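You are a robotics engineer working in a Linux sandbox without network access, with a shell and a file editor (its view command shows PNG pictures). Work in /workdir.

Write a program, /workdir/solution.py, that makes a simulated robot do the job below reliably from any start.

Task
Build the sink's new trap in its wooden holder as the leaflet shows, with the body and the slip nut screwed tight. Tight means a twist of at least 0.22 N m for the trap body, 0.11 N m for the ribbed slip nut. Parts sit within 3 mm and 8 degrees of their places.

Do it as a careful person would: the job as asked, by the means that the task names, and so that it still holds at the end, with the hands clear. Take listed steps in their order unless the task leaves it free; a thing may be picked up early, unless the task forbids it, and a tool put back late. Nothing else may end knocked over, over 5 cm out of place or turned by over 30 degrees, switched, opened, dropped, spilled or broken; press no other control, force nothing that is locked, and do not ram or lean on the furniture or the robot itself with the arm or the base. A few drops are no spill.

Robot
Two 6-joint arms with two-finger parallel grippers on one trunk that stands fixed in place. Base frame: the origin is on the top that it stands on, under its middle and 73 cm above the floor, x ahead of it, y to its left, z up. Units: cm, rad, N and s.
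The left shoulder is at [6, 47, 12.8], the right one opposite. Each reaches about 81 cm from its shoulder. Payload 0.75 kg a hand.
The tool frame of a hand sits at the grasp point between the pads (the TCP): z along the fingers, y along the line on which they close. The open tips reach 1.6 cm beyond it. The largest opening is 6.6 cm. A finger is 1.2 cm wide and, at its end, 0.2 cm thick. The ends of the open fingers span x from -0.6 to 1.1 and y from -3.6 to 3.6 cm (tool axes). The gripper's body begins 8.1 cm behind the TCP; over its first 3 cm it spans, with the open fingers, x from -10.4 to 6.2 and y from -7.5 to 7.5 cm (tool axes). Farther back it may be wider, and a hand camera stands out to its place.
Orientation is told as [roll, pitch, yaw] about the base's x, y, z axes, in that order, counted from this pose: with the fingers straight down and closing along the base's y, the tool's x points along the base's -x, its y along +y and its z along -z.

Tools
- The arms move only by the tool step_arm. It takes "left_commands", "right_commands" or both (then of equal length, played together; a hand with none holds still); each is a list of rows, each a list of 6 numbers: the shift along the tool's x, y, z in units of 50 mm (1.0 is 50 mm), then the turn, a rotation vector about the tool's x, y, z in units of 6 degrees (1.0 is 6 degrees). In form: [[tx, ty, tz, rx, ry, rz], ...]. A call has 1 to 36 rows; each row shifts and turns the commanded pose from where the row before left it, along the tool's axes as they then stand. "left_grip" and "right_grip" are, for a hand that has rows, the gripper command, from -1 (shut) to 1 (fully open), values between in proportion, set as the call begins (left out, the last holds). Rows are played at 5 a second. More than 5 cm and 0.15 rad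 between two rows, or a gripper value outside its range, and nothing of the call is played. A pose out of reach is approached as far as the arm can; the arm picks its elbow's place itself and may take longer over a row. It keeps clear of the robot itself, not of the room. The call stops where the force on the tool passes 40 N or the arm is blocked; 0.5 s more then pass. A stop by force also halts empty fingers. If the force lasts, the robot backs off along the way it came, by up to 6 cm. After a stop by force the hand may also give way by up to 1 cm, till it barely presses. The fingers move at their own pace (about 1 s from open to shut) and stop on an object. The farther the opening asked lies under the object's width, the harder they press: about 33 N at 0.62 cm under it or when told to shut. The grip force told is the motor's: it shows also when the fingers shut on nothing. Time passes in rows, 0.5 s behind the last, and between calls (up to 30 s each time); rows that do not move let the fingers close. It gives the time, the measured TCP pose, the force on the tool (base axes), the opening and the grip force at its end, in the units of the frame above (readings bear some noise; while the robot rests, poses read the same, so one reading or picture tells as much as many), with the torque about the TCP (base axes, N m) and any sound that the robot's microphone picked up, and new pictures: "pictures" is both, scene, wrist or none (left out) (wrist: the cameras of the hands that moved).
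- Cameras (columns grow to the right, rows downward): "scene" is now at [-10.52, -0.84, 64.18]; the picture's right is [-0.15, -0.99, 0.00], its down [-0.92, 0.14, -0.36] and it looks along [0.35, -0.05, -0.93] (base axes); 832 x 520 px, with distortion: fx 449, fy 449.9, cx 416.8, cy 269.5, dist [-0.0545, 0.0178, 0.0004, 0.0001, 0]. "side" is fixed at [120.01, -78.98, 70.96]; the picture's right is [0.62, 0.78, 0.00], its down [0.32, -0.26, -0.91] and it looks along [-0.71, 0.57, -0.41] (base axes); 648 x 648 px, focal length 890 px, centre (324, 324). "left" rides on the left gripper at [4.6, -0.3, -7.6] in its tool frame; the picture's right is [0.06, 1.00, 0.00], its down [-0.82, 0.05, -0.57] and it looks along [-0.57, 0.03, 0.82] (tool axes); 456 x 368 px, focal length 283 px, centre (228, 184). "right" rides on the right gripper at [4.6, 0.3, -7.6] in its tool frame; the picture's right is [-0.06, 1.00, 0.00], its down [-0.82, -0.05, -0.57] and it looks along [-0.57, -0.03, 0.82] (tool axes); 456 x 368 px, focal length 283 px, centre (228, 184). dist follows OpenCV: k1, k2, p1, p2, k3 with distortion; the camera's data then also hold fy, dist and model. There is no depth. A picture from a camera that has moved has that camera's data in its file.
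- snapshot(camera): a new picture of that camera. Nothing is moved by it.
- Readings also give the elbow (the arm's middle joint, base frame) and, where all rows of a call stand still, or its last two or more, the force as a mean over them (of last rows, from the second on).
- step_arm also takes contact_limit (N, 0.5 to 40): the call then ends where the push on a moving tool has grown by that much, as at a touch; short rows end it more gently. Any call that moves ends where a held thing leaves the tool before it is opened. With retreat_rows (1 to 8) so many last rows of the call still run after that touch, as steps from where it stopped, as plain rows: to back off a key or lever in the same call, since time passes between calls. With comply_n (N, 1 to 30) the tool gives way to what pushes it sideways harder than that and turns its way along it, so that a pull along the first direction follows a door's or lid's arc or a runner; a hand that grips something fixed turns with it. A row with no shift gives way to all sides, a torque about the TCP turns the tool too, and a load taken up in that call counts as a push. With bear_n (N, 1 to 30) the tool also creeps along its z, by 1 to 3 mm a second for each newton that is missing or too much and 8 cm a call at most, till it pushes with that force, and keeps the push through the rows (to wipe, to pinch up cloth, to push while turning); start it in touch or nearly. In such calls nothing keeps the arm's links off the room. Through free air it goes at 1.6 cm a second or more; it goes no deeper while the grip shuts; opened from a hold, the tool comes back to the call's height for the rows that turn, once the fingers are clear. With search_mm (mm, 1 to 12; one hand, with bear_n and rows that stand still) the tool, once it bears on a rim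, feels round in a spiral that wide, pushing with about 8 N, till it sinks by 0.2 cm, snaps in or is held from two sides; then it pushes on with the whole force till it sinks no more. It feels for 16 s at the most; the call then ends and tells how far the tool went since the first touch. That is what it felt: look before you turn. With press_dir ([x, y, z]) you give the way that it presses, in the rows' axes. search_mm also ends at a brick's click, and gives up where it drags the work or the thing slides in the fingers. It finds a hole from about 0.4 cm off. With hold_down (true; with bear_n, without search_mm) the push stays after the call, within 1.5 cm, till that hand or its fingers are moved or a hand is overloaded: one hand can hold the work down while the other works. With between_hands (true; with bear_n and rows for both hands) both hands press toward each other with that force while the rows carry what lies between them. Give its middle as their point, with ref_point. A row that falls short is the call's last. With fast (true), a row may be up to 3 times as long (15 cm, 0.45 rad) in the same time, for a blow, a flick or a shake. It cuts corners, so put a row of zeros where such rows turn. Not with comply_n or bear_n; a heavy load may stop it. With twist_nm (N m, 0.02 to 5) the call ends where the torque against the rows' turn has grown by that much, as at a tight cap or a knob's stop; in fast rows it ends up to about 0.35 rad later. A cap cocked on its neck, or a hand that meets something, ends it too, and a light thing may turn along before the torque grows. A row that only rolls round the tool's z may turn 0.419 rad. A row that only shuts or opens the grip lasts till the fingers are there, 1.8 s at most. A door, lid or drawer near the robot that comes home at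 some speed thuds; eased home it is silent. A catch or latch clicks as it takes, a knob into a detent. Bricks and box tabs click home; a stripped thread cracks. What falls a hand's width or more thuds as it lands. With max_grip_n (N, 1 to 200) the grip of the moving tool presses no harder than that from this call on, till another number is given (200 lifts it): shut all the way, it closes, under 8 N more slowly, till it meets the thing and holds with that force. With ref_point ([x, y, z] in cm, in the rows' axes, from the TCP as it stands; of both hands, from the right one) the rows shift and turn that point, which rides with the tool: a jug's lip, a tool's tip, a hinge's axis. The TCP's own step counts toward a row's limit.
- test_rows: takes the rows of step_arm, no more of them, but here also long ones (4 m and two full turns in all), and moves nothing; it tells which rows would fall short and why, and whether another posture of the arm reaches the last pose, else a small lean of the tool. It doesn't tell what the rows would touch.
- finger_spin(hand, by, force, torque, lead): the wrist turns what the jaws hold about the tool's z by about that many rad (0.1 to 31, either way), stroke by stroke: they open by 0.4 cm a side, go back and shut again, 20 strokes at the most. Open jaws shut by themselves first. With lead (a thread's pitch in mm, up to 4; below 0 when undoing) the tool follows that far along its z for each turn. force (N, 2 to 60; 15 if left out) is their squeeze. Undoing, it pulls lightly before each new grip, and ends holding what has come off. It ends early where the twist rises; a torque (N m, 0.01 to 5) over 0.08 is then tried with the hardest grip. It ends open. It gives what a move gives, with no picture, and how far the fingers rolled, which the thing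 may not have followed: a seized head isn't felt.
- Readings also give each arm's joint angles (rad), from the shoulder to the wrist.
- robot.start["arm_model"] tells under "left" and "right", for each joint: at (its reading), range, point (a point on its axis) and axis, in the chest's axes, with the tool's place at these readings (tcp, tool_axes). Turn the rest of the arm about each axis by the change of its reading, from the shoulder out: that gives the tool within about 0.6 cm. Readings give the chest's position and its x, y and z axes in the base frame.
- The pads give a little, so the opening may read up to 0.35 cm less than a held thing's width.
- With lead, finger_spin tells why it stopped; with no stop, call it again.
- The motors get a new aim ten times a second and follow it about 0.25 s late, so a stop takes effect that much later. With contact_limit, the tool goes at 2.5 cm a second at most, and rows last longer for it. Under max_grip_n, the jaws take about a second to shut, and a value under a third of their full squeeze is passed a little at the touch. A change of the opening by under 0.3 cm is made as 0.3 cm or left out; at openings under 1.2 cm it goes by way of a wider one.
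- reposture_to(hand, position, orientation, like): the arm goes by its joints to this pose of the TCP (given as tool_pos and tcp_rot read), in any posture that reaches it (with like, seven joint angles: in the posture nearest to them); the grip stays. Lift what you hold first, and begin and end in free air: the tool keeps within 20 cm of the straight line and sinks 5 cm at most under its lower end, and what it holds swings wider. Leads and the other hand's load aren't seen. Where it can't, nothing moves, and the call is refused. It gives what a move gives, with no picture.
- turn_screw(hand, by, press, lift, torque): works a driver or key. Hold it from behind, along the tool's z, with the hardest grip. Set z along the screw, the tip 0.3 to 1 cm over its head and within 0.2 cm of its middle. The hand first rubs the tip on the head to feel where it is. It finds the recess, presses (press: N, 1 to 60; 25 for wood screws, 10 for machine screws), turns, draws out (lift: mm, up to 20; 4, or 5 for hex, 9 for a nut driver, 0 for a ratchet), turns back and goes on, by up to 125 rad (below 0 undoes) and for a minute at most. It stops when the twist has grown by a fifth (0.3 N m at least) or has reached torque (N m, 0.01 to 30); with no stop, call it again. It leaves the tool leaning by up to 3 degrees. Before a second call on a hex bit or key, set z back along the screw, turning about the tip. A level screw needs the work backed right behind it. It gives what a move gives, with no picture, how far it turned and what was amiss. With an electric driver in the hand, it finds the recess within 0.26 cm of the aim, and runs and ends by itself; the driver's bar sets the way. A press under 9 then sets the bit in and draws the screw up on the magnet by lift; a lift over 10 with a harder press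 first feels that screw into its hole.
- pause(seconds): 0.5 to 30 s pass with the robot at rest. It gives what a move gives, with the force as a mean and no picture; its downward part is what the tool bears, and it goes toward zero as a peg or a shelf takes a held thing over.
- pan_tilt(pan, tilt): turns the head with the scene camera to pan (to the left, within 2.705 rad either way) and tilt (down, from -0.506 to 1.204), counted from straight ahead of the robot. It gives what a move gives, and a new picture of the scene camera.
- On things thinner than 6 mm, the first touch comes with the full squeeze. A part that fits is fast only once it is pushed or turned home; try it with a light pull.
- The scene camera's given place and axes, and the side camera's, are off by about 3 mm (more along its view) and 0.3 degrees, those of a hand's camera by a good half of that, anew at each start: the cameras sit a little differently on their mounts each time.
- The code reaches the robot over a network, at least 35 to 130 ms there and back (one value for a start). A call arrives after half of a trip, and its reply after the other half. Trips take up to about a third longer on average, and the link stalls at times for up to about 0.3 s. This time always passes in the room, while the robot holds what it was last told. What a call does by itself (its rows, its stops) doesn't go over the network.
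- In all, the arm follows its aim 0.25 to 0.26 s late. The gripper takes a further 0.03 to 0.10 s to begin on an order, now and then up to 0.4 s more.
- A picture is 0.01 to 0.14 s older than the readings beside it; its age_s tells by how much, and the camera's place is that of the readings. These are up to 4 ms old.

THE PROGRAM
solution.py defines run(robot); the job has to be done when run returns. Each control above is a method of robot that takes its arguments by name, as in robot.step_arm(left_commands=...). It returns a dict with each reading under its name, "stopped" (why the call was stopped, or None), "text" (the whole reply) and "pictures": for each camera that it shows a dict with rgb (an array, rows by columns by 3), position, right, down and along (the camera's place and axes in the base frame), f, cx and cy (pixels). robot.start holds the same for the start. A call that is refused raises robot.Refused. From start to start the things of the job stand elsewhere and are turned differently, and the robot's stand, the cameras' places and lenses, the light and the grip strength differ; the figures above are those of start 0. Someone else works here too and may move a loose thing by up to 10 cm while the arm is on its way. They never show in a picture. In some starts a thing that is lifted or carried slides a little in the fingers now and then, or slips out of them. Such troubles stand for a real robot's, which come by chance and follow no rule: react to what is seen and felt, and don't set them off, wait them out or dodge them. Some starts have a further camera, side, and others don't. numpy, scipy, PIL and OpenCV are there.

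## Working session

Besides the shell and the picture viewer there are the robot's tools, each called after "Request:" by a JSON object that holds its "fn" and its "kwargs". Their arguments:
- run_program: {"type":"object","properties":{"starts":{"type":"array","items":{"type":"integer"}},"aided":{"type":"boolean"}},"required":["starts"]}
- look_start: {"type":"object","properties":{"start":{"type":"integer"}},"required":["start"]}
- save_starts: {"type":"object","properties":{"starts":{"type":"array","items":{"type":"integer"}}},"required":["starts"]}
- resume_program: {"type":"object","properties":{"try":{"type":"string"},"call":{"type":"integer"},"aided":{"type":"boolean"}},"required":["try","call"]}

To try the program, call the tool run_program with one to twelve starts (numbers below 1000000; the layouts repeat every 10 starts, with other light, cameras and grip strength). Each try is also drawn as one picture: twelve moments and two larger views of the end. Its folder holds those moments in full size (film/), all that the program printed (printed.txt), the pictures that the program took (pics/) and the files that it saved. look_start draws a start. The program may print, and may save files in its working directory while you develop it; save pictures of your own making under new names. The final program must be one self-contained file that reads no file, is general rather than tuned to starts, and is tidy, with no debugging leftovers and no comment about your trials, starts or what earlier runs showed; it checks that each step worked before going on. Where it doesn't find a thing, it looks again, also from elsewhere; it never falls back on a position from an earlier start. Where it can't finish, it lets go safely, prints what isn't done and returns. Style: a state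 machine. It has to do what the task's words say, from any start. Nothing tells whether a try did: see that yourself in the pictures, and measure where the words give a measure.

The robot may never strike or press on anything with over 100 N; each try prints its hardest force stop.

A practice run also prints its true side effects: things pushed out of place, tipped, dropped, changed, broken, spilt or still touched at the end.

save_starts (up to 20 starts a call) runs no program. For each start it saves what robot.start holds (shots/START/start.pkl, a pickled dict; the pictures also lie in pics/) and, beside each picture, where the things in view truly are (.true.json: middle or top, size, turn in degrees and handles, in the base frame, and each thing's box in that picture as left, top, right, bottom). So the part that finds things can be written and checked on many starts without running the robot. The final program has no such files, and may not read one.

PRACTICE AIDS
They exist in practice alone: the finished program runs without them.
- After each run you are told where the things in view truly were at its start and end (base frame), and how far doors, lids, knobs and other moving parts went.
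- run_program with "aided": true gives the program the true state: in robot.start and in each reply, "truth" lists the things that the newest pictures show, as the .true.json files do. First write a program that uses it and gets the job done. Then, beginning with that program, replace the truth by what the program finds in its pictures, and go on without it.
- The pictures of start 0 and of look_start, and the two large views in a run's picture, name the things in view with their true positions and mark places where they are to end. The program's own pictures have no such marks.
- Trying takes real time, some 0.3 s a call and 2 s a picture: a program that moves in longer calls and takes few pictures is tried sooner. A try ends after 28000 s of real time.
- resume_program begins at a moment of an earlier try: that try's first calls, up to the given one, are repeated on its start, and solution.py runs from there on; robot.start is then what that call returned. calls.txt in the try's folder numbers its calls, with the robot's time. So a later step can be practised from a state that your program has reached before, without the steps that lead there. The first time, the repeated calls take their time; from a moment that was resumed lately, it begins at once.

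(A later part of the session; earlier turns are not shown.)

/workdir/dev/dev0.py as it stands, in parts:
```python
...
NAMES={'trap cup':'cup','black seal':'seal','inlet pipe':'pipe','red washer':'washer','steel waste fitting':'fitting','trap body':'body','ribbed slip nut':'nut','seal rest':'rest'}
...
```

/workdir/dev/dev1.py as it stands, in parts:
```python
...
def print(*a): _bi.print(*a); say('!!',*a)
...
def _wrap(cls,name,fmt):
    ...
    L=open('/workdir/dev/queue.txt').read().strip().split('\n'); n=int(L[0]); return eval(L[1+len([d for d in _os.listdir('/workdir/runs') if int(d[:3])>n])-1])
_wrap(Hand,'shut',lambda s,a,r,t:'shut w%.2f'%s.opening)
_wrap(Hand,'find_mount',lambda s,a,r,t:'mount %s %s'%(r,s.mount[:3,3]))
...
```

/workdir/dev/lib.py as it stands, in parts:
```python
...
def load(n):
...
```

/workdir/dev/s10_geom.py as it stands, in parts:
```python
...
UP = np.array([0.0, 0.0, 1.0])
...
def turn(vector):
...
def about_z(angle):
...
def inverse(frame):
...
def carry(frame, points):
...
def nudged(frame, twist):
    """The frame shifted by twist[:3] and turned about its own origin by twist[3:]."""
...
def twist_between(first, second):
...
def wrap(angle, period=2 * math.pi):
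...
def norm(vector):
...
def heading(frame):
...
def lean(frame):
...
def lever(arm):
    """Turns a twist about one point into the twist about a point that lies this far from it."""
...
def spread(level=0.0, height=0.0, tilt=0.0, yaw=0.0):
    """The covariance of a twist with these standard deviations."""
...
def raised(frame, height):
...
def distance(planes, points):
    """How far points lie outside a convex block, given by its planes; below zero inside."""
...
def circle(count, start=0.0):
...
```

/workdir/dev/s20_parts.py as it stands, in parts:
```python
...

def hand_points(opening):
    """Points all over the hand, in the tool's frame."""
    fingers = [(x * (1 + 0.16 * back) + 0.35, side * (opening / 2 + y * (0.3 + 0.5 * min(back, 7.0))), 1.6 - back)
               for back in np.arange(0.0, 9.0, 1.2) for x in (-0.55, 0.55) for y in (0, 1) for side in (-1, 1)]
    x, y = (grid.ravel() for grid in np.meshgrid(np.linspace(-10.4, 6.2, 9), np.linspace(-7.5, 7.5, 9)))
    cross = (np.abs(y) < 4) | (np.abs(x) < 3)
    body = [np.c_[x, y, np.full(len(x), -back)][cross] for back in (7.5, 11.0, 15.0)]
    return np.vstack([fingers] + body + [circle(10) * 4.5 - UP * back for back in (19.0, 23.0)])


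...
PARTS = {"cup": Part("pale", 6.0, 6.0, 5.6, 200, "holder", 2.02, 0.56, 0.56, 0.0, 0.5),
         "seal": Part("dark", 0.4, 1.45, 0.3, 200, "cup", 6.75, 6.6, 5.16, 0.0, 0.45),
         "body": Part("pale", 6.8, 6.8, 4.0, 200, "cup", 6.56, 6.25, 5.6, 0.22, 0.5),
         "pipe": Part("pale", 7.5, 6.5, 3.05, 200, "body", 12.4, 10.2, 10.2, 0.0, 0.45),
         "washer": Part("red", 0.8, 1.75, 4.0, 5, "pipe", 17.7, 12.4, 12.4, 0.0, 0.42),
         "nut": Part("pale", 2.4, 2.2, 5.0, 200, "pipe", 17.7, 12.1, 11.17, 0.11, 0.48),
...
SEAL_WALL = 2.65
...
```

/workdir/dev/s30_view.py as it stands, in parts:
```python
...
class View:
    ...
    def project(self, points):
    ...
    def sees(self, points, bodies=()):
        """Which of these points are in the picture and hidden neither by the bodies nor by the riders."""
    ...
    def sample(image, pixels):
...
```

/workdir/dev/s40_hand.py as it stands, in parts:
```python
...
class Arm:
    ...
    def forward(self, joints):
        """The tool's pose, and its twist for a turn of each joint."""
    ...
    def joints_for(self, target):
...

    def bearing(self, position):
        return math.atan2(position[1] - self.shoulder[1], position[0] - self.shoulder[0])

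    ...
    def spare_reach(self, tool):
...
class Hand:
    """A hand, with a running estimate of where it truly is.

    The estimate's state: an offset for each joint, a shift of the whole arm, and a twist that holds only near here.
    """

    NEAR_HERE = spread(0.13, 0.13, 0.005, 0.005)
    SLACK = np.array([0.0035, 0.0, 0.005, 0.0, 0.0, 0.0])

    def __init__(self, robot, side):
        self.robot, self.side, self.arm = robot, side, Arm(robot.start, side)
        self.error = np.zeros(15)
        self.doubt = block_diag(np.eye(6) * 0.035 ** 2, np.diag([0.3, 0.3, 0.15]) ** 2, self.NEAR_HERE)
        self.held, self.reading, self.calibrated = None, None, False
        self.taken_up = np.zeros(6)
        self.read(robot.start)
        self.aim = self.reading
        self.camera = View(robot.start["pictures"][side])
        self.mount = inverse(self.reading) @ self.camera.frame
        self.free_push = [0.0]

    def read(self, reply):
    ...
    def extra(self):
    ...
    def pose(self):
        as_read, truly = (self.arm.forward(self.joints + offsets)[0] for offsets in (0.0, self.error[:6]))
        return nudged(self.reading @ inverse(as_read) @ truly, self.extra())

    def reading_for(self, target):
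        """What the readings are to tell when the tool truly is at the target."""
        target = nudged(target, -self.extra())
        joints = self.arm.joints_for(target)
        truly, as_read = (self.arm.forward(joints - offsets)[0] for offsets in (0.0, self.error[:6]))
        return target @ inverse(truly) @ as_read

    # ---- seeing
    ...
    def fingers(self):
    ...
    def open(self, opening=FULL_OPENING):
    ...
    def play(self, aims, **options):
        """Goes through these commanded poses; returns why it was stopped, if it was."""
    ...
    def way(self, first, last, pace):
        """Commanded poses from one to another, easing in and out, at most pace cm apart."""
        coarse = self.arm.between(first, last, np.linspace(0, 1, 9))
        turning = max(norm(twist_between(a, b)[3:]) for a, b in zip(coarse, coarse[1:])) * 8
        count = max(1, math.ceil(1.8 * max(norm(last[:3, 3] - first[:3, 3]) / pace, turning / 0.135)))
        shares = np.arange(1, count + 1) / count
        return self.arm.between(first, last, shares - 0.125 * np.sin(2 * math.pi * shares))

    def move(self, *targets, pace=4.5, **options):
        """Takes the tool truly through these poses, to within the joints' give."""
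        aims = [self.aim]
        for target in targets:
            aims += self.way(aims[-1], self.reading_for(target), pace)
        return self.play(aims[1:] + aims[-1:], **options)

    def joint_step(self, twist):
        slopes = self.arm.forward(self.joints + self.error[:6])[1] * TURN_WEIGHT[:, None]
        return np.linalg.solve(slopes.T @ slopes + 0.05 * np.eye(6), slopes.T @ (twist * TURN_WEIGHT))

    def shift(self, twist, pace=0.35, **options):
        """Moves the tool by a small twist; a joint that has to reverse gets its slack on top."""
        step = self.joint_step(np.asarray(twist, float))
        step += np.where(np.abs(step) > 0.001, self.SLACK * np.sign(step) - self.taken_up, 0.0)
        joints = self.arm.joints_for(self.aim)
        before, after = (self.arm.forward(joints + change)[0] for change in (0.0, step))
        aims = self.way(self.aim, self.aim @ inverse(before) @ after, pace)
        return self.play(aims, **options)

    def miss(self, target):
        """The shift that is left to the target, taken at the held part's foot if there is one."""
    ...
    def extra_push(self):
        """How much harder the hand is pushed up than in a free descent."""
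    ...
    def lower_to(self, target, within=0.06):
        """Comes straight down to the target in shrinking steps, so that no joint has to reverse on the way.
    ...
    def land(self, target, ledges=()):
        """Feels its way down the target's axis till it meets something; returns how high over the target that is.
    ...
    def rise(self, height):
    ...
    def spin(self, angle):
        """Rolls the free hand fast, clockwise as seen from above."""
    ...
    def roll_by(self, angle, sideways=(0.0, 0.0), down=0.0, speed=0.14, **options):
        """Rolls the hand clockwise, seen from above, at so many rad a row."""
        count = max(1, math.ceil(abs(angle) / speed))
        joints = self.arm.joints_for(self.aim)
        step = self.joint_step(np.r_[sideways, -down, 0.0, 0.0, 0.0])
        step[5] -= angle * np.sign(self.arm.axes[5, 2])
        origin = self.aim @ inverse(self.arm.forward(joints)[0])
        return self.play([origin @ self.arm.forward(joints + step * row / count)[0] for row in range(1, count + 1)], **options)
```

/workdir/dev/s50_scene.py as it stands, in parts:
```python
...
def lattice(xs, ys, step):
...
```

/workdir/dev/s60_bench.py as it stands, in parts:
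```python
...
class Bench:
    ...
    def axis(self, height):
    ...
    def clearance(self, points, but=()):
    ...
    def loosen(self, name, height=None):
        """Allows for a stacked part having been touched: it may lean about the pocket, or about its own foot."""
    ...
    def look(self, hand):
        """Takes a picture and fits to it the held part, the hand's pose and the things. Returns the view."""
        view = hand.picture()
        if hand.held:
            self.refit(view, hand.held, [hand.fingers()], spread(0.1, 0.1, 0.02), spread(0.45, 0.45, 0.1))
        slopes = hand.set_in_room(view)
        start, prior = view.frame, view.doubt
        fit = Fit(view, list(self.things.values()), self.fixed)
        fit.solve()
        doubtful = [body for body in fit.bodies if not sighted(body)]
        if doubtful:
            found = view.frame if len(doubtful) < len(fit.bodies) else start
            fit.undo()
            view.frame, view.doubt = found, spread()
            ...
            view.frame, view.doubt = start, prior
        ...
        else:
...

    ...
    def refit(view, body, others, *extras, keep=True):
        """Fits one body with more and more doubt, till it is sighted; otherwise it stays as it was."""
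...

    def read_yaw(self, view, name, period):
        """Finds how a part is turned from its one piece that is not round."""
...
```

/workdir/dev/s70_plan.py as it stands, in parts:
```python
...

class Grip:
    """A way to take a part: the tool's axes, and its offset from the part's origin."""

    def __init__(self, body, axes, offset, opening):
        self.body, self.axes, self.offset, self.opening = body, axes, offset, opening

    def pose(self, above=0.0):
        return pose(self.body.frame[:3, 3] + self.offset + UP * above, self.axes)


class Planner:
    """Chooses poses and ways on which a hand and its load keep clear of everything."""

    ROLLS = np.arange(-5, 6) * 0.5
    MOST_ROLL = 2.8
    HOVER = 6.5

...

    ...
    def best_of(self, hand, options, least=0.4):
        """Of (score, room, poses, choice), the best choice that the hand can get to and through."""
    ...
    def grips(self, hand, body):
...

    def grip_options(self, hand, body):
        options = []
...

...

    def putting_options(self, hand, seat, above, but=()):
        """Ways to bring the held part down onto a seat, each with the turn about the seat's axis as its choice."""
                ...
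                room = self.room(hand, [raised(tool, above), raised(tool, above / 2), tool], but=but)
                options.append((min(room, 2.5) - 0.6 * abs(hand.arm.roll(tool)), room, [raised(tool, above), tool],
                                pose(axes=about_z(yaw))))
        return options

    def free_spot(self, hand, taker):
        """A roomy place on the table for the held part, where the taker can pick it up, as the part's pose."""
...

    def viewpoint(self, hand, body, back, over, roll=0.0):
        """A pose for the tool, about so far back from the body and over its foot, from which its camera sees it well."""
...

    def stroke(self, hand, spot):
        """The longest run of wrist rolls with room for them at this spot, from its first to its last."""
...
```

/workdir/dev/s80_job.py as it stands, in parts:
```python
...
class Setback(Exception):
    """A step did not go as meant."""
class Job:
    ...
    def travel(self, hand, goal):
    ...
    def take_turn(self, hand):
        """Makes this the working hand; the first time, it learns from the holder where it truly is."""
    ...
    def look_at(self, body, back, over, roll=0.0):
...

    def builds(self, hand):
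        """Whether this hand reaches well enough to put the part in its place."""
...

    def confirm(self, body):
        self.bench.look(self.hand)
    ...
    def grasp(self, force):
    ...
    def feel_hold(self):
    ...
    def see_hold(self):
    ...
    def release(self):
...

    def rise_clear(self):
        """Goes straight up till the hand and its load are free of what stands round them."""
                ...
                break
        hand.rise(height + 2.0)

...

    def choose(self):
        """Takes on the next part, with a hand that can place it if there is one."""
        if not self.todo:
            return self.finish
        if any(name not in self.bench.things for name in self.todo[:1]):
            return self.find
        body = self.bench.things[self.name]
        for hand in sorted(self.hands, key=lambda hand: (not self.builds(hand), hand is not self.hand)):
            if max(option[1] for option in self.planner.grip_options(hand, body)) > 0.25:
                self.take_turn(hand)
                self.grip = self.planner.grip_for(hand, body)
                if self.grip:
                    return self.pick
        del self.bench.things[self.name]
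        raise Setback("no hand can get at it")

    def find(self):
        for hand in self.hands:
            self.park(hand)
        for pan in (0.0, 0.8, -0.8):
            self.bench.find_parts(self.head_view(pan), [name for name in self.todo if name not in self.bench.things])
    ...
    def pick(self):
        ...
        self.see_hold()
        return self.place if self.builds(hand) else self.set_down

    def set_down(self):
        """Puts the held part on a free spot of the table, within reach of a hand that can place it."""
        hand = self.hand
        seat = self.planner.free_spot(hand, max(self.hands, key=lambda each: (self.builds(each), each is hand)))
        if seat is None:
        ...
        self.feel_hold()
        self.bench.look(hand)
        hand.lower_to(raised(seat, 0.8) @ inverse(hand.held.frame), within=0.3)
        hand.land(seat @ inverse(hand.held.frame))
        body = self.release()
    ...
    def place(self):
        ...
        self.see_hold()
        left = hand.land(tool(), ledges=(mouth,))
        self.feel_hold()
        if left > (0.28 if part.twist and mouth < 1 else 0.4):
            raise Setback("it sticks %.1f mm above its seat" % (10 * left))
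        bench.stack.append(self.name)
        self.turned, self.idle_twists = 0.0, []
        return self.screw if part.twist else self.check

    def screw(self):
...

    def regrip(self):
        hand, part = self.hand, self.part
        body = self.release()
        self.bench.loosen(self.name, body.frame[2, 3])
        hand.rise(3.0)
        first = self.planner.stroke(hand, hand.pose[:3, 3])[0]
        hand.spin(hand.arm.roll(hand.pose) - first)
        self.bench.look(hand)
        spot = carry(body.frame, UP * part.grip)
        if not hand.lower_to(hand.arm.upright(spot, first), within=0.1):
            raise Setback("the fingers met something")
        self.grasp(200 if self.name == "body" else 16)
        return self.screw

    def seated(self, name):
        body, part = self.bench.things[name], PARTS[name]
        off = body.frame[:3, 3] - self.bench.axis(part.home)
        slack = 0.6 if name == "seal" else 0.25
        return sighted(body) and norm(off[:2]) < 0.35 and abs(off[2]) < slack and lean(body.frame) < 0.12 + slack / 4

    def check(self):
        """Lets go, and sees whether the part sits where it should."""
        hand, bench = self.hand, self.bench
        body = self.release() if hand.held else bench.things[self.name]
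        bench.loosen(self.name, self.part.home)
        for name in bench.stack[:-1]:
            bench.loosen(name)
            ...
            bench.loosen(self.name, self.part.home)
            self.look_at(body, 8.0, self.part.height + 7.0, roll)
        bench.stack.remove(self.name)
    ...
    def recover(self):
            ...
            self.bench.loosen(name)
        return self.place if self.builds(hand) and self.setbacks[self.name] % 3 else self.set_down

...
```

```bash
cd /workdir/dev; cat > r2.py <<'E'
exec(open('/workdir/dev/lib.py').read())
H={0:(9,-10),1:(17,3),2:(11,10),3:(16,5),4:(11,0),5:(15,5),6:(9,10),7:(14,-5),8:(15,-6),9:(15,-5)}
for n in range(10):
    T={}
    for m in (n,n+10,n+20):
        for f in glob.glob('/workdir/shots/%d/pics/*.true.json'%m):
            for t in json.load(open(f))['things']: T.setdefault(NAMES.get(t['name'],t['name']),t)
    d=lambda p:'%2.0f/%2.0f'%(math.hypot(p[0]-6,p[1]-47),math.hypot(p[0]-6,p[1]+47))
    print(n,'H',d(H[n]),' '.join('%s(%3.0f,%3.0f)%s'%(k[:4],*T[k]['centre'][:2],d(T[k]['centre'])) for k in PARTS if k in T))
E
python3 r2.py; grep -h "truly" ../runs/037_start1/*.txt | head -2; ls ../runs/037_start1 | grep -v -E "^ck|^o0"
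```

```text
0 H 57/37 cup( 21, -8)57/42 seal( -5,-19)67/30 body( 20,-25)73/26 pipe(  6,-20)67/27 wash( 20,  5)44/54 nut( 22, 23)29/72 fitt( 16, 14)35/62
1 H 45/51 cup(  4, 12)35/59 seal( 16, 28)22/76 body( 27, 45)21/94 pipe( 15, 14)34/62 wash( 10,-10)57/37 nut( 19,-15)63/35 fitt(  7,-18)65/29
2 H 37/57 cup( 22, 21)30/70 seal( 20, 34)19/82 body(  4, 31)16/78 pipe( 23, -8)57/43 wash(  3, 22)25/69 nut(  4,-23)70/24 fitt( 16,-29)77/20
3 H 43/53 cup( 10, 32)15/79 seal( 15, 22)27/69 body( 30, 12)42/64 pipe( 28, -4)56/49 wash(  4,-23)70/24 nut( 19,-28)76/23 fitt(  7,  8)39/55
4 H 47/47 cup(  8, 11)36/58 seal( 10, 25)22/72 body( -3, 13)35/61 pipe(  0,-10)58/37 wash( 23,-21)70/31 nut(  2,-31)78/16 fitt( 13,-16)63/32
5 H 43/53 cup( 10, 22)26/69 seal( 20, 22)28/71 body( -1, 20)28/68 pipe( 26, 11)41/61 wash(  4,  9)38/56 nut( 20,-19)68/31 fitt(  5,-18)65/29
6 H 37/57 cup( 23, -8)57/43 seal(  5,-11)58/36 body( 20,-18)67/32 pipe( 14, 34)16/81 wash( 12, 22)25/70 nut( 23,  5)45/55 fitt( 23, 22)30/71
7 H 53/43 cup( 25,-28)77/27 seal( 15,-29)77/20 body(  1,-13)60/35 pipe( 17,-19)67/30 wash( 28, -1)52/51 nut(  6, 27)20/74 fitt( 24, 19)34/68
8 H 54/42 cup(  3,-22)69/26 seal( 31,  8)46/61 body(  7, 23)24/70 pipe( 25,-16)66/36 wash( 19,-23)71/27 nut( 25,-40)89/20 fitt( 29,-25)76/32
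9 H 53/43 cup( 25,-25)75/29 seal(  5,-26)73/21 body( 31,-46)97/25 pipe( 19, 20)30/68 wash(  8, 23)24/70 nut( 28, 11)42/62 fitt( 30, -8)60/46
calls.txt
film
film.png
joints.pkl
log.txt
pics
printed.txt
solution.py
```

```bash
cd /workdir/dev; python3 - <<'E'
def sub(f,*pairs):
    s=open(f).read()
    for a,b in pairs:
        assert s.count(a)==1,(f,a,s.count(a)); s=s.replace(a,b)
    open(f,'w').write(s)
def between(f,a,b,new):
    s=open(f).read(); i=s.index(a); j=s.index(b,i) if b else len(s); open(f,'w').write(s[:i]+new+s[j:])

sub('s40_hand.py',
('''    def bearing(self, position):''','''    def bent(self, tool, joints, change):
        """Where the tool, which stands at these joint angles, comes to by a change of them."""
        return tool @ inverse(self.forward(joints)[0]) @ self.forward(joints + change)[0]

    def bearing(self, position):'''),
('''    SLACK = np.array([0.0035, 0.0, 0.005, 0.0, 0.0, 0.0])
''','''    SLACK = np.array([0.0035, 0.0, 0.005, 0.0, 0.0, 0.0])
    FRICTION = np.array([0.004, 0.0, 0.008, 0.003, 0.002, 0.003])
'''),
('''        self.taken_up = np.zeros(6)
''','''        self.taken_up, self.droop = np.zeros(6), np.array([0.0, 0.012, -0.008, 0.0, 0.0, 0.0])
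'''),
('''        joints = self.arm.joints_for(self.aim)
        before, after = (self.arm.forward(joints + change)[0] for change in (0.0, step))
        aims = self.way(self.aim, self.aim @ inverse(before) @ after, pace)
        return self.play(aims, **options)
''','''        return self.play(self.way(self.aim, self.arm.bent(self.aim, self.arm.joints_for(self.aim), step), pace), **options)
'''),
('''        origin = self.aim @ inverse(self.arm.forward(joints)[0])
        return self.play([origin @ self.arm.forward(joints + step * row / count)[0] for row in range(1, count + 1)], **options)
''','''        return self.play([self.arm.bent(self.aim, joints, step * row / count) for row in range(1, count + 1)], **options)
'''),
('''        truly, as_read = (self.arm.forward(joints - offsets)[0] for offsets in (0.0, self.error[:6]))
        return target @ inverse(truly) @ as_read
''','''        return self.arm.bent(target, joints, -self.error[:6])
'''),
('''        target = nudged(target, -self.extra())
        joints = self.arm.joints_for(target)
        return self.arm.bent(target, joints, -self.error[:6])
''','''        target = nudged(target, -self.extra())
        return self.arm.bent(target, self.arm.joints_for(target), -self.error[:6])
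'''),
('''        as_read, truly = (self.arm.forward(self.joints + offsets)[0] for offsets in (0.0, self.error[:6]))
        return nudged(self.reading @ inverse(as_read) @ truly, self.extra())
''','''        return nudged(self.arm.bent(self.reading, self.joints, self.error[:6]), self.extra())
'''))
between('s40_hand.py','    def move(self','    def joint_step','''    def lag(self, tool, senses):
        """How far the joints stay behind their command, under the arm's weight and when going these ways."""
        lags = self.droop + self.FRICTION * senses
        lags[1] += norm((tool[:3, 3] - self.arm.shoulder)[:2]) * (0.00024 * senses[1] - 0.0006)
        return lags

    def move(self, *targets, pace=4.5):
        """Takes the tool truly through these poses, with the command ahead of the joints by their lag."""
        tools = [self.reading]
        for target in targets:
            tools += self.way(tools[-1], self.reading_for(target), pace)
        joints = [self.arm.joints_for(tool) for tool in tools]
        senses, aims = np.zeros(6), [self.aim]
        for tool, before, after in zip(tools[1:], joints, joints[1:]):
            senses = np.clip(senses + (after - before) / 0.002, -1, 1)
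            aim = self.arm.bent(tool, after, self.lag(tool, senses))
            step = twist_between(aims[-1], aim)
            count = math.ceil(max(norm(step[:3]) / 4.9, norm(step[3:]) / 0.148, 0.1))
            aims += [nudged(aims[-1], step * row / count) for row in range(1, count + 1)]
        stopped = self.play(aims[1:] + aims[-1:])
        if not stopped:
            self.droop += 0.7 * np.clip(joints[-1] - self.arm.joints_for(self.reading), -0.015, 0.015)
        return stopped

''')
sub('s40_hand.py',('norm(last[:3, 3] - first[:3, 3]) / pace, turning / 0.135','norm(last[:3, 3] - first[:3, 3]) / pace, turning / 0.13'))

sub('s60_bench.py',('''            self.refit(view, hand.held, [hand.fingers()], spread(0.1, 0.1, 0.02), spread(0.45, 0.45, 0.1))
''','''            swing = lever(hand.held.frame[:3, 3] - PAD)
            slide = swing @ np.diag([0.3, 0.0, 0.5, 0.0, 0.1, 0.0]) ** 2 @ swing.T
            self.refit(view, hand.held, [hand.fingers()], spread(0.1, 0.1, 0.02, 0.02), slide + spread(0.03, 0.0, 0.01, 0.03),
                       4 * slide + spread(0.1, 0.0, 0.03, 0.15))
'''),
('''    def read_yaw(''','''    def darkness(self, view, frame):
        """How much of the seal's top shows dark if it is at this pose on the cup; 0 if too little of it is in sight."""
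        cup = self.things["cup"]
        top, rim = carry(frame, circle(60) * SEAL_WALL + UP * 0.3), carry(cup.frame, circle(60) * 2.25 + UP * 6.0)
        top, rim = (view.sample(view.smooth, view.project(points[view.sees(points, [cup])])).mean(1) for points in (top, rim))
        return float((top < 0.5 * np.percentile(rim, 70)).mean()) if min(len(top), len(rim)) >= 12 else 0.0

    def read_yaw('''))
sub('s20_parts.py',('''def hand_points(''','''PAD = np.array([0.3, 0.0, 1.2])


def hand_points('''))

between('s70_plan.py','class Grip','class Planner','''class Grip:
    """A way to take a part: the tool's axes, and its offset from the part's origin."""

    def __init__(self, body, axes, offset, opening):
        self.body, self.axes, self.offset, self.opening = body, axes, offset, opening

    def pose(self, above=0.0):
        return pose(self.body.frame[:3, 3] + self.offset + UP * above, self.axes)

    def leaning(self, angle):
        """The same grip with the hand leant back about the pads, which takes the arm farther."""
        axes = self.axes @ turn([0.0, -angle, 0.0])
        return Grip(self.body, axes, self.offset + (self.axes - axes) @ PAD + UP * 0.3 * abs(angle), self.opening)


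''')
between('s70_plan.py','    def grip_options','    def putting_options','''    def leans(self, hand, part):
        """The leans of the hand with which it reaches well enough to put this part in its place."""
        tool = hand.arm.upright(self.bench.axis(part.mouth + part.grip + 3.0), 0.0)
        return [angle for angle in self.LEANS if hand.arm.spare_reach(tool @ pose(axes=turn([0.0, -angle, 0.0]))) > 3.0]

    def grip_options(self, hand, body):
        options = []
        for upright, angle in itertools.product(self.grips(hand, body), self.leans(hand, PARTS[body.name]) or self.LEANS):
            grip = upright.leaning(angle)
            poses = [grip.pose(self.HOVER), grip.pose(self.HOVER / 2), grip.pose()]
            room = self.room(hand, poses, grip.opening, but=(body.name, "rest" if body.name == "seal" else None))
            score = min(room, 2.5) + 0.5 * min(hand.arm.spare_reach(poses[0]), 4.0) - 0.4 * abs(hand.arm.roll(poses[0]))
            options.append((score - 4.0 * angle, room, [poses[0], poses[-1]], grip))
        return options

    def grip_for(self, hand, body):
        return self.best_of(hand, self.grip_options(hand, body), least=0.25)

''')
sub('s70_plan.py',('''    MOST_ROLL = 2.8
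''','''    LEANS = (0.0, 0.17, 0.34, 0.5)
    MOST_ROLL = 2.8
'''),
('''                options.append((min(room, 2.5) - 0.6 * abs(hand.arm.roll(tool)), room, [raised(tool, above), tool],
                                pose(axes=about_z(yaw))))
''','''                score = min(room, 2.5) + 0.5 * min(hand.arm.spare_reach(raised(tool, above)), 4.0)
                options.append((score - 0.6 * abs(hand.arm.roll(tool)), room, [raised(tool, above), tool],
                                pose(axes=about_z(yaw))))
'''))
between('s70_plan.py','    def free_spot','    def viewpoint','''    def free_spot(self, hand):
        """A roomy place on the table for the held part, as the part's pose."""
        spots = [spot for spot in lattice((-6, 36), (-42, 42), 3.0).reshape(-1, 3)
                 if distance(self.bench.table, spot[:2]) < -9 and 24 < norm((spot - hand.arm.shoulder)[:2]) < 48]
        scores = np.array([self.bench.clearance(circle(12) * 7.0 + spot + UP * 0.3) - 0.03 * norm(spot - hand.pose[:3, 3])
                           for spot in spots])
        return self.best_of(hand, [(score + scores[index], room, poses, pose(spots[index]) @ turned)
                                   for index in np.argsort(-scores)[:8]
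                                   for score, room, poses, turned in self.putting_options(hand, pose(spots[index]), 4.0)], least=0.8)

''')

between('s80_job.py','    def builds(','    def confirm','')
between('s80_job.py','    def choose(','    def find(','''    def choose(self):
        """Takes on the next part, with the hand that is best placed for it."""
        if not self.todo:
            return self.finish
        if self.name not in self.bench.things:
            return self.find
        body, scores = self.bench.things[self.name], {}
        for hand in self.hands:
            options = [option[0] for option in self.planner.grip_options(hand, body) if option[1] > 0.25]
            if options:
                scores[hand] = max(options) + 0.5 * hand.calibrated + 0.2 * (hand is self.hand)
        for hand in sorted(scores, key=scores.get, reverse=True):
            self.take_turn(hand)
            self.grip = self.planner.grip_for(hand, body)
            if self.grip:
                return self.pick
        del self.bench.things[self.name]
        raise Setback("no hand can get at it")

''')
sub('s80_job.py',
('        return self.place if self.builds(hand) else self.set_down\n','        return self.place\n'),
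('''"""Puts the held part on a free spot of the table, within reach of a hand that can place it."""''','''"""Puts the held part on a free spot of the table, to take it anew."""'''),
('self.planner.free_spot(hand, max(self.hands, key=lambda each: (self.builds(each), each is hand)))','self.planner.free_spot(hand)'),
('self.place if self.builds(hand) and self.setbacks','self.place if self.setbacks'),
('''        left = hand.land(tool(), ledges=(mouth,))
        self.feel_hold()
        if left > (0.28 if part.twist and mouth < 1 else 0.4):
            raise Setback("it sticks %.1f mm above its seat" % (10 * left))
        bench.stack.append(self.name)
        self.turned, self.idle_twists = 0.0, []
        return self.screw if part.twist else self.check
''','''        allowed = 0.28 if part.twist and mouth < 1 else 0.4
        if hand.land(tool(), ledges=(mouth,)) > allowed:
            self.see_hold()
            if self.name == "cup" and -hand.miss(tool())[2] > allowed:
                turned = turned @ pose(axes=about_z(self.feel_for_pocket()))
                hand.land(tool())
        self.feel_hold()
        if -hand.miss(tool())[2] > allowed:
            raise Setback("it sticks %.1f mm above its seat" % (-10 * hand.miss(tool())[2]))
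        bench.stack.append(self.name)
        self.turned, self.idle_twists = 0.0, []
        if not part.twist:
            return self.check
        return self.screw if lean(hand.pose) < 0.08 else self.regrip
'''),
('''    def rise_clear(self):''','''    def feel_for_pocket(self):
        """Turns the cup to and fro on the pocket's mouth till it sinks in; returns how far it was turned."""
        hand = self.hand
        start, pressed = hand.pose @ hand.held.frame, hand.extra_push()
        for angle in [0.05] * 4 + [-0.05] * 12 + [0.05] * 15:
            foot = (hand.pose @ hand.held.frame)[:3, 3]
            if foot[2] < start[2, 3] - 0.2:
                break
            aside = 0.5 * (self.bench.axis(0) - foot)[:2]
            step = np.r_[aside, -0.15 * (hand.extra_push() < min(6.0, pressed)), UP * angle]
            hand.shift(lever(hand.pose[:3, 3] - foot) @ step)
        return wrap(heading(hand.pose @ hand.held.frame) - heading(start))

    def rise_clear(self):'''),
('        hand.rise(height + 2.0)','        hand.rise(max(height, 1.5))'),
)
between('s80_job.py','    def regrip(','    def seated(','''    def regrip(self):
        """Takes the part on the thread anew, with an upright hand and the wrist wound back."""
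        hand, part = self.hand, self.part
        body = self.release() if hand.held else self.bench.things[self.name]
        self.bench.loosen(self.name, body.frame[2, 3])
        spot = carry(body.frame, UP * part.grip)
        if lean(hand.pose) < 0.08 and norm(hand.pose[:3, 3] - spot) < 1.5:
            hand.rise(1.5)
            first = self.planner.stroke(hand, spot)[0]
            hand.spin(hand.arm.roll(hand.pose) - first)
        else:
            self.rise_clear()
            hand = min(self.hands, key=lambda each: norm(spot - each.arm.shoulder))
            self.take_turn(hand)
            first = self.planner.stroke(hand, spot)[0]
            hand.open()
            self.travel(hand, hand.arm.upright(spot + UP * self.planner.HOVER, first))
            self.bench.look(hand)
            hand.lower_to(hand.arm.upright(carry(body.frame, UP * (part.grip + 2.0)), first), within=0.15)
        self.bench.look(hand)
        if not hand.lower_to(hand.arm.upright(carry(body.frame, UP * part.grip), first), within=0.1):
            raise Setback("the fingers met something")
        self.grasp(200 if self.name == "body" else 16)
        return self.screw

''')
sub('s80_job.py',
('''    def seated(self, name):
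        body, part = self.bench.things[name], PARTS[name]
''','''    def seated(self, name, view):
        body, part = self.bench.things[name], PARTS[name]
        if name == "seal" and self.bench.darkness(view, body.frame) < 0.8:
            return False
'''),
('''        bench.look(hand)
        for roll in (0.0, 1.0, -1.0):
            if self.seated(self.name):''','''        if self.name == "seal":
            hand.rise(2.0)
            hand.open()
        view = bench.look(hand)
        for roll in (0.0, 1.0, -1.0):
            if self.seated(self.name, view):'''),
('''            self.look_at(body, 8.0, self.part.height + 7.0, roll)''','''            view = self.look_at(body, 8.0, self.part.height + 7.0, roll)'''))
sub('dev1.py',("_wrap(Hand,'shut',","_wrap(Bench,'darkness',lambda s,a,r,t:'darkness %.2f'%r)\n_wrap(Job,'feel_for_pocket',lambda s,a,r,t:'pocket %.2f '%r+' '.join('%.1f/%.2f|%.0f'%(math.degrees(heading(p)),p[2,3],F) for p,F in _trace))\n_wrap(Planner,'grip_for',lambda s,a,r,t:r and 'grip %s lean %.2f roll %.1f %.1fs'%(a[0].side,lean(r.pose()),a[0].arm.roll(r.pose()),t))\n_wrap(Hand,'shut',"))
E
cat > ed.py <<'E'
def sub(f,*pairs):
    s=open(f).read()
    for a,b in pairs:
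        assert s.count(a)==1,(f,a,s.count(a)); s=s.replace(a,b)
    open(f,'w').write(s)
def between(f,a,b,new):
    s=open(f).read(); i=s.index(a); j=s.index(b,i) if b else len(s); open(f,'w').write(s[:i]+new+s[j:])
E
echo "setback 5" > stop.txt; ./mk.sh dev0.py dev1.py
```

```text
(no output)
```

Request:
{"fn": "run_program", "kwargs": {"starts": [2,6], "aided": true}}

```text
start 2: the program ran to its end; ended at 653 s after 404 calls; force stops 0; side effects: none; picture: runs/038_start2/film.png
truly, at the start (base frame, cm): trap cup middle [21.5, 21.4, 3.0], turned -66.0 degrees; black seal middle [20.1, 33.6, 1.4], turned -100.0 degrees; inlet pipe middle [23.1, -7.6, 3.8], turned -167.0 degrees; red washer middle [2.8, 22.1, 0.4], turned 19.0 degrees; steel waste fitting middle [15.6, -29.1, 2.0], turned -6.0 degrees; trap body middle [4.4, 30.7, 3.4], turned -10.0 degrees; ribbed slip nut middle [4.5, -22.9, 1.2], turned 102.0 degrees; seal rest middle [20.1, 33.6, 0.6], turned -100.0 degrees; trap leaflet middle [40.7, 12.9, 13.3], turned -86.0 degrees
truly, at the end (base frame, cm): trap cup middle [11.0, 10.0, 3.6], turned -93.0 degrees; black seal middle [11.0, 10.0, 5.4], turned -170.0 degrees; inlet pipe middle [11.0, 10.0, 13.9], turned 175.0 degrees; red washer middle [11.0, 10.0, 12.8], turned -61.0 degrees; steel waste fitting middle [15.6, -29.1, 2.0], turned -6.0 degrees; trap body middle [9.8, 10.4, 9.0], turned 163.0 degrees; ribbed slip nut middle [11.0, 10.0, 12.4], turned 90.0 degrees; seal rest middle [20.1, 33.6, 0.6], turned -100.0 degrees; trap leaflet middle [40.7, 12.9, 13.3], turned -86.0 degrees
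body: twist 0.49 N m
nut: twist 0.40 N m
setback while at pick (fitting): stopped in row 7 (right hand): the arm was blocked (upper arm on something outside); the commanded pose is now the measured one
setback while at pick (fitting): stopped in row 3 (right hand): the arm was blocked (upper arm on something outside); the commanded pose is now the measured one
setback while at pick (fitting): stopped in row 4 (right hand): the arm was blocked (upper arm on something outside); the commanded pose is now the measured one
setback while at pick (fitting): stopped in row 3 (right hand): the arm was blocked (upper arm on something outside); the commanded pose is now the measured one
setback while at pick (fitting): stopped in row 3 (right hand): the arm was blocked; the commanded pose is now the measured one

start 6: the program ran to its end; ended at 11 s after 7 calls; force stops 0; side effects: none; picture: runs/038_start6/film.png
truly, at the start (base frame, cm): trap cup middle [22.9, -7.6, 3.0], turned -85.0 degrees; black seal middle [5.2, -11.1, 1.4], turned 54.0 degrees; inlet pipe middle [14.4, 33.6, 3.8], turned -76.0 degrees; red washer middle [11.9, 22.4, 0.4], turned -9.0 degrees; steel waste fitting middle [22.9, 22.0, 2.0], turned -167.0 degrees; trap body middle [20.3, -18.4, 3.4], turned 73.0 degrees; ribbed slip nut middle [23.4, 5.3, 1.2], turned 40.0 degrees; seal rest middle [5.2, -11.1, 0.6], turned 54.0 degrees
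truly, at the end (base frame, cm): trap cup middle [22.9, -7.6, 3.0], turned -85.0 degrees; black seal middle [5.2, -11.1, 1.4], turned 54.0 degrees; inlet pipe middle [14.4, 33.6, 3.8], turned -76.0 degrees; red washer middle [11.9, 22.4, 0.4], turned -9.0 degrees; steel waste fitting middle [22.9, 22.0, 2.0], turned -167.0 degrees; trap body middle [20.3, -18.4, 3.4], turned 73.0 degrees; ribbed slip nut middle [23.4, 5.3, 1.2], turned 40.0 degrees; seal rest middle [5.2, -11.1, 0.6], turned 54.0 degrees
setback while at survey (cup): no clear way
setback while at find (cup): no clear way
setback while at find (cup): no clear way
setback while at find (cup): no clear way
setback while at find (cup): no clear way
```

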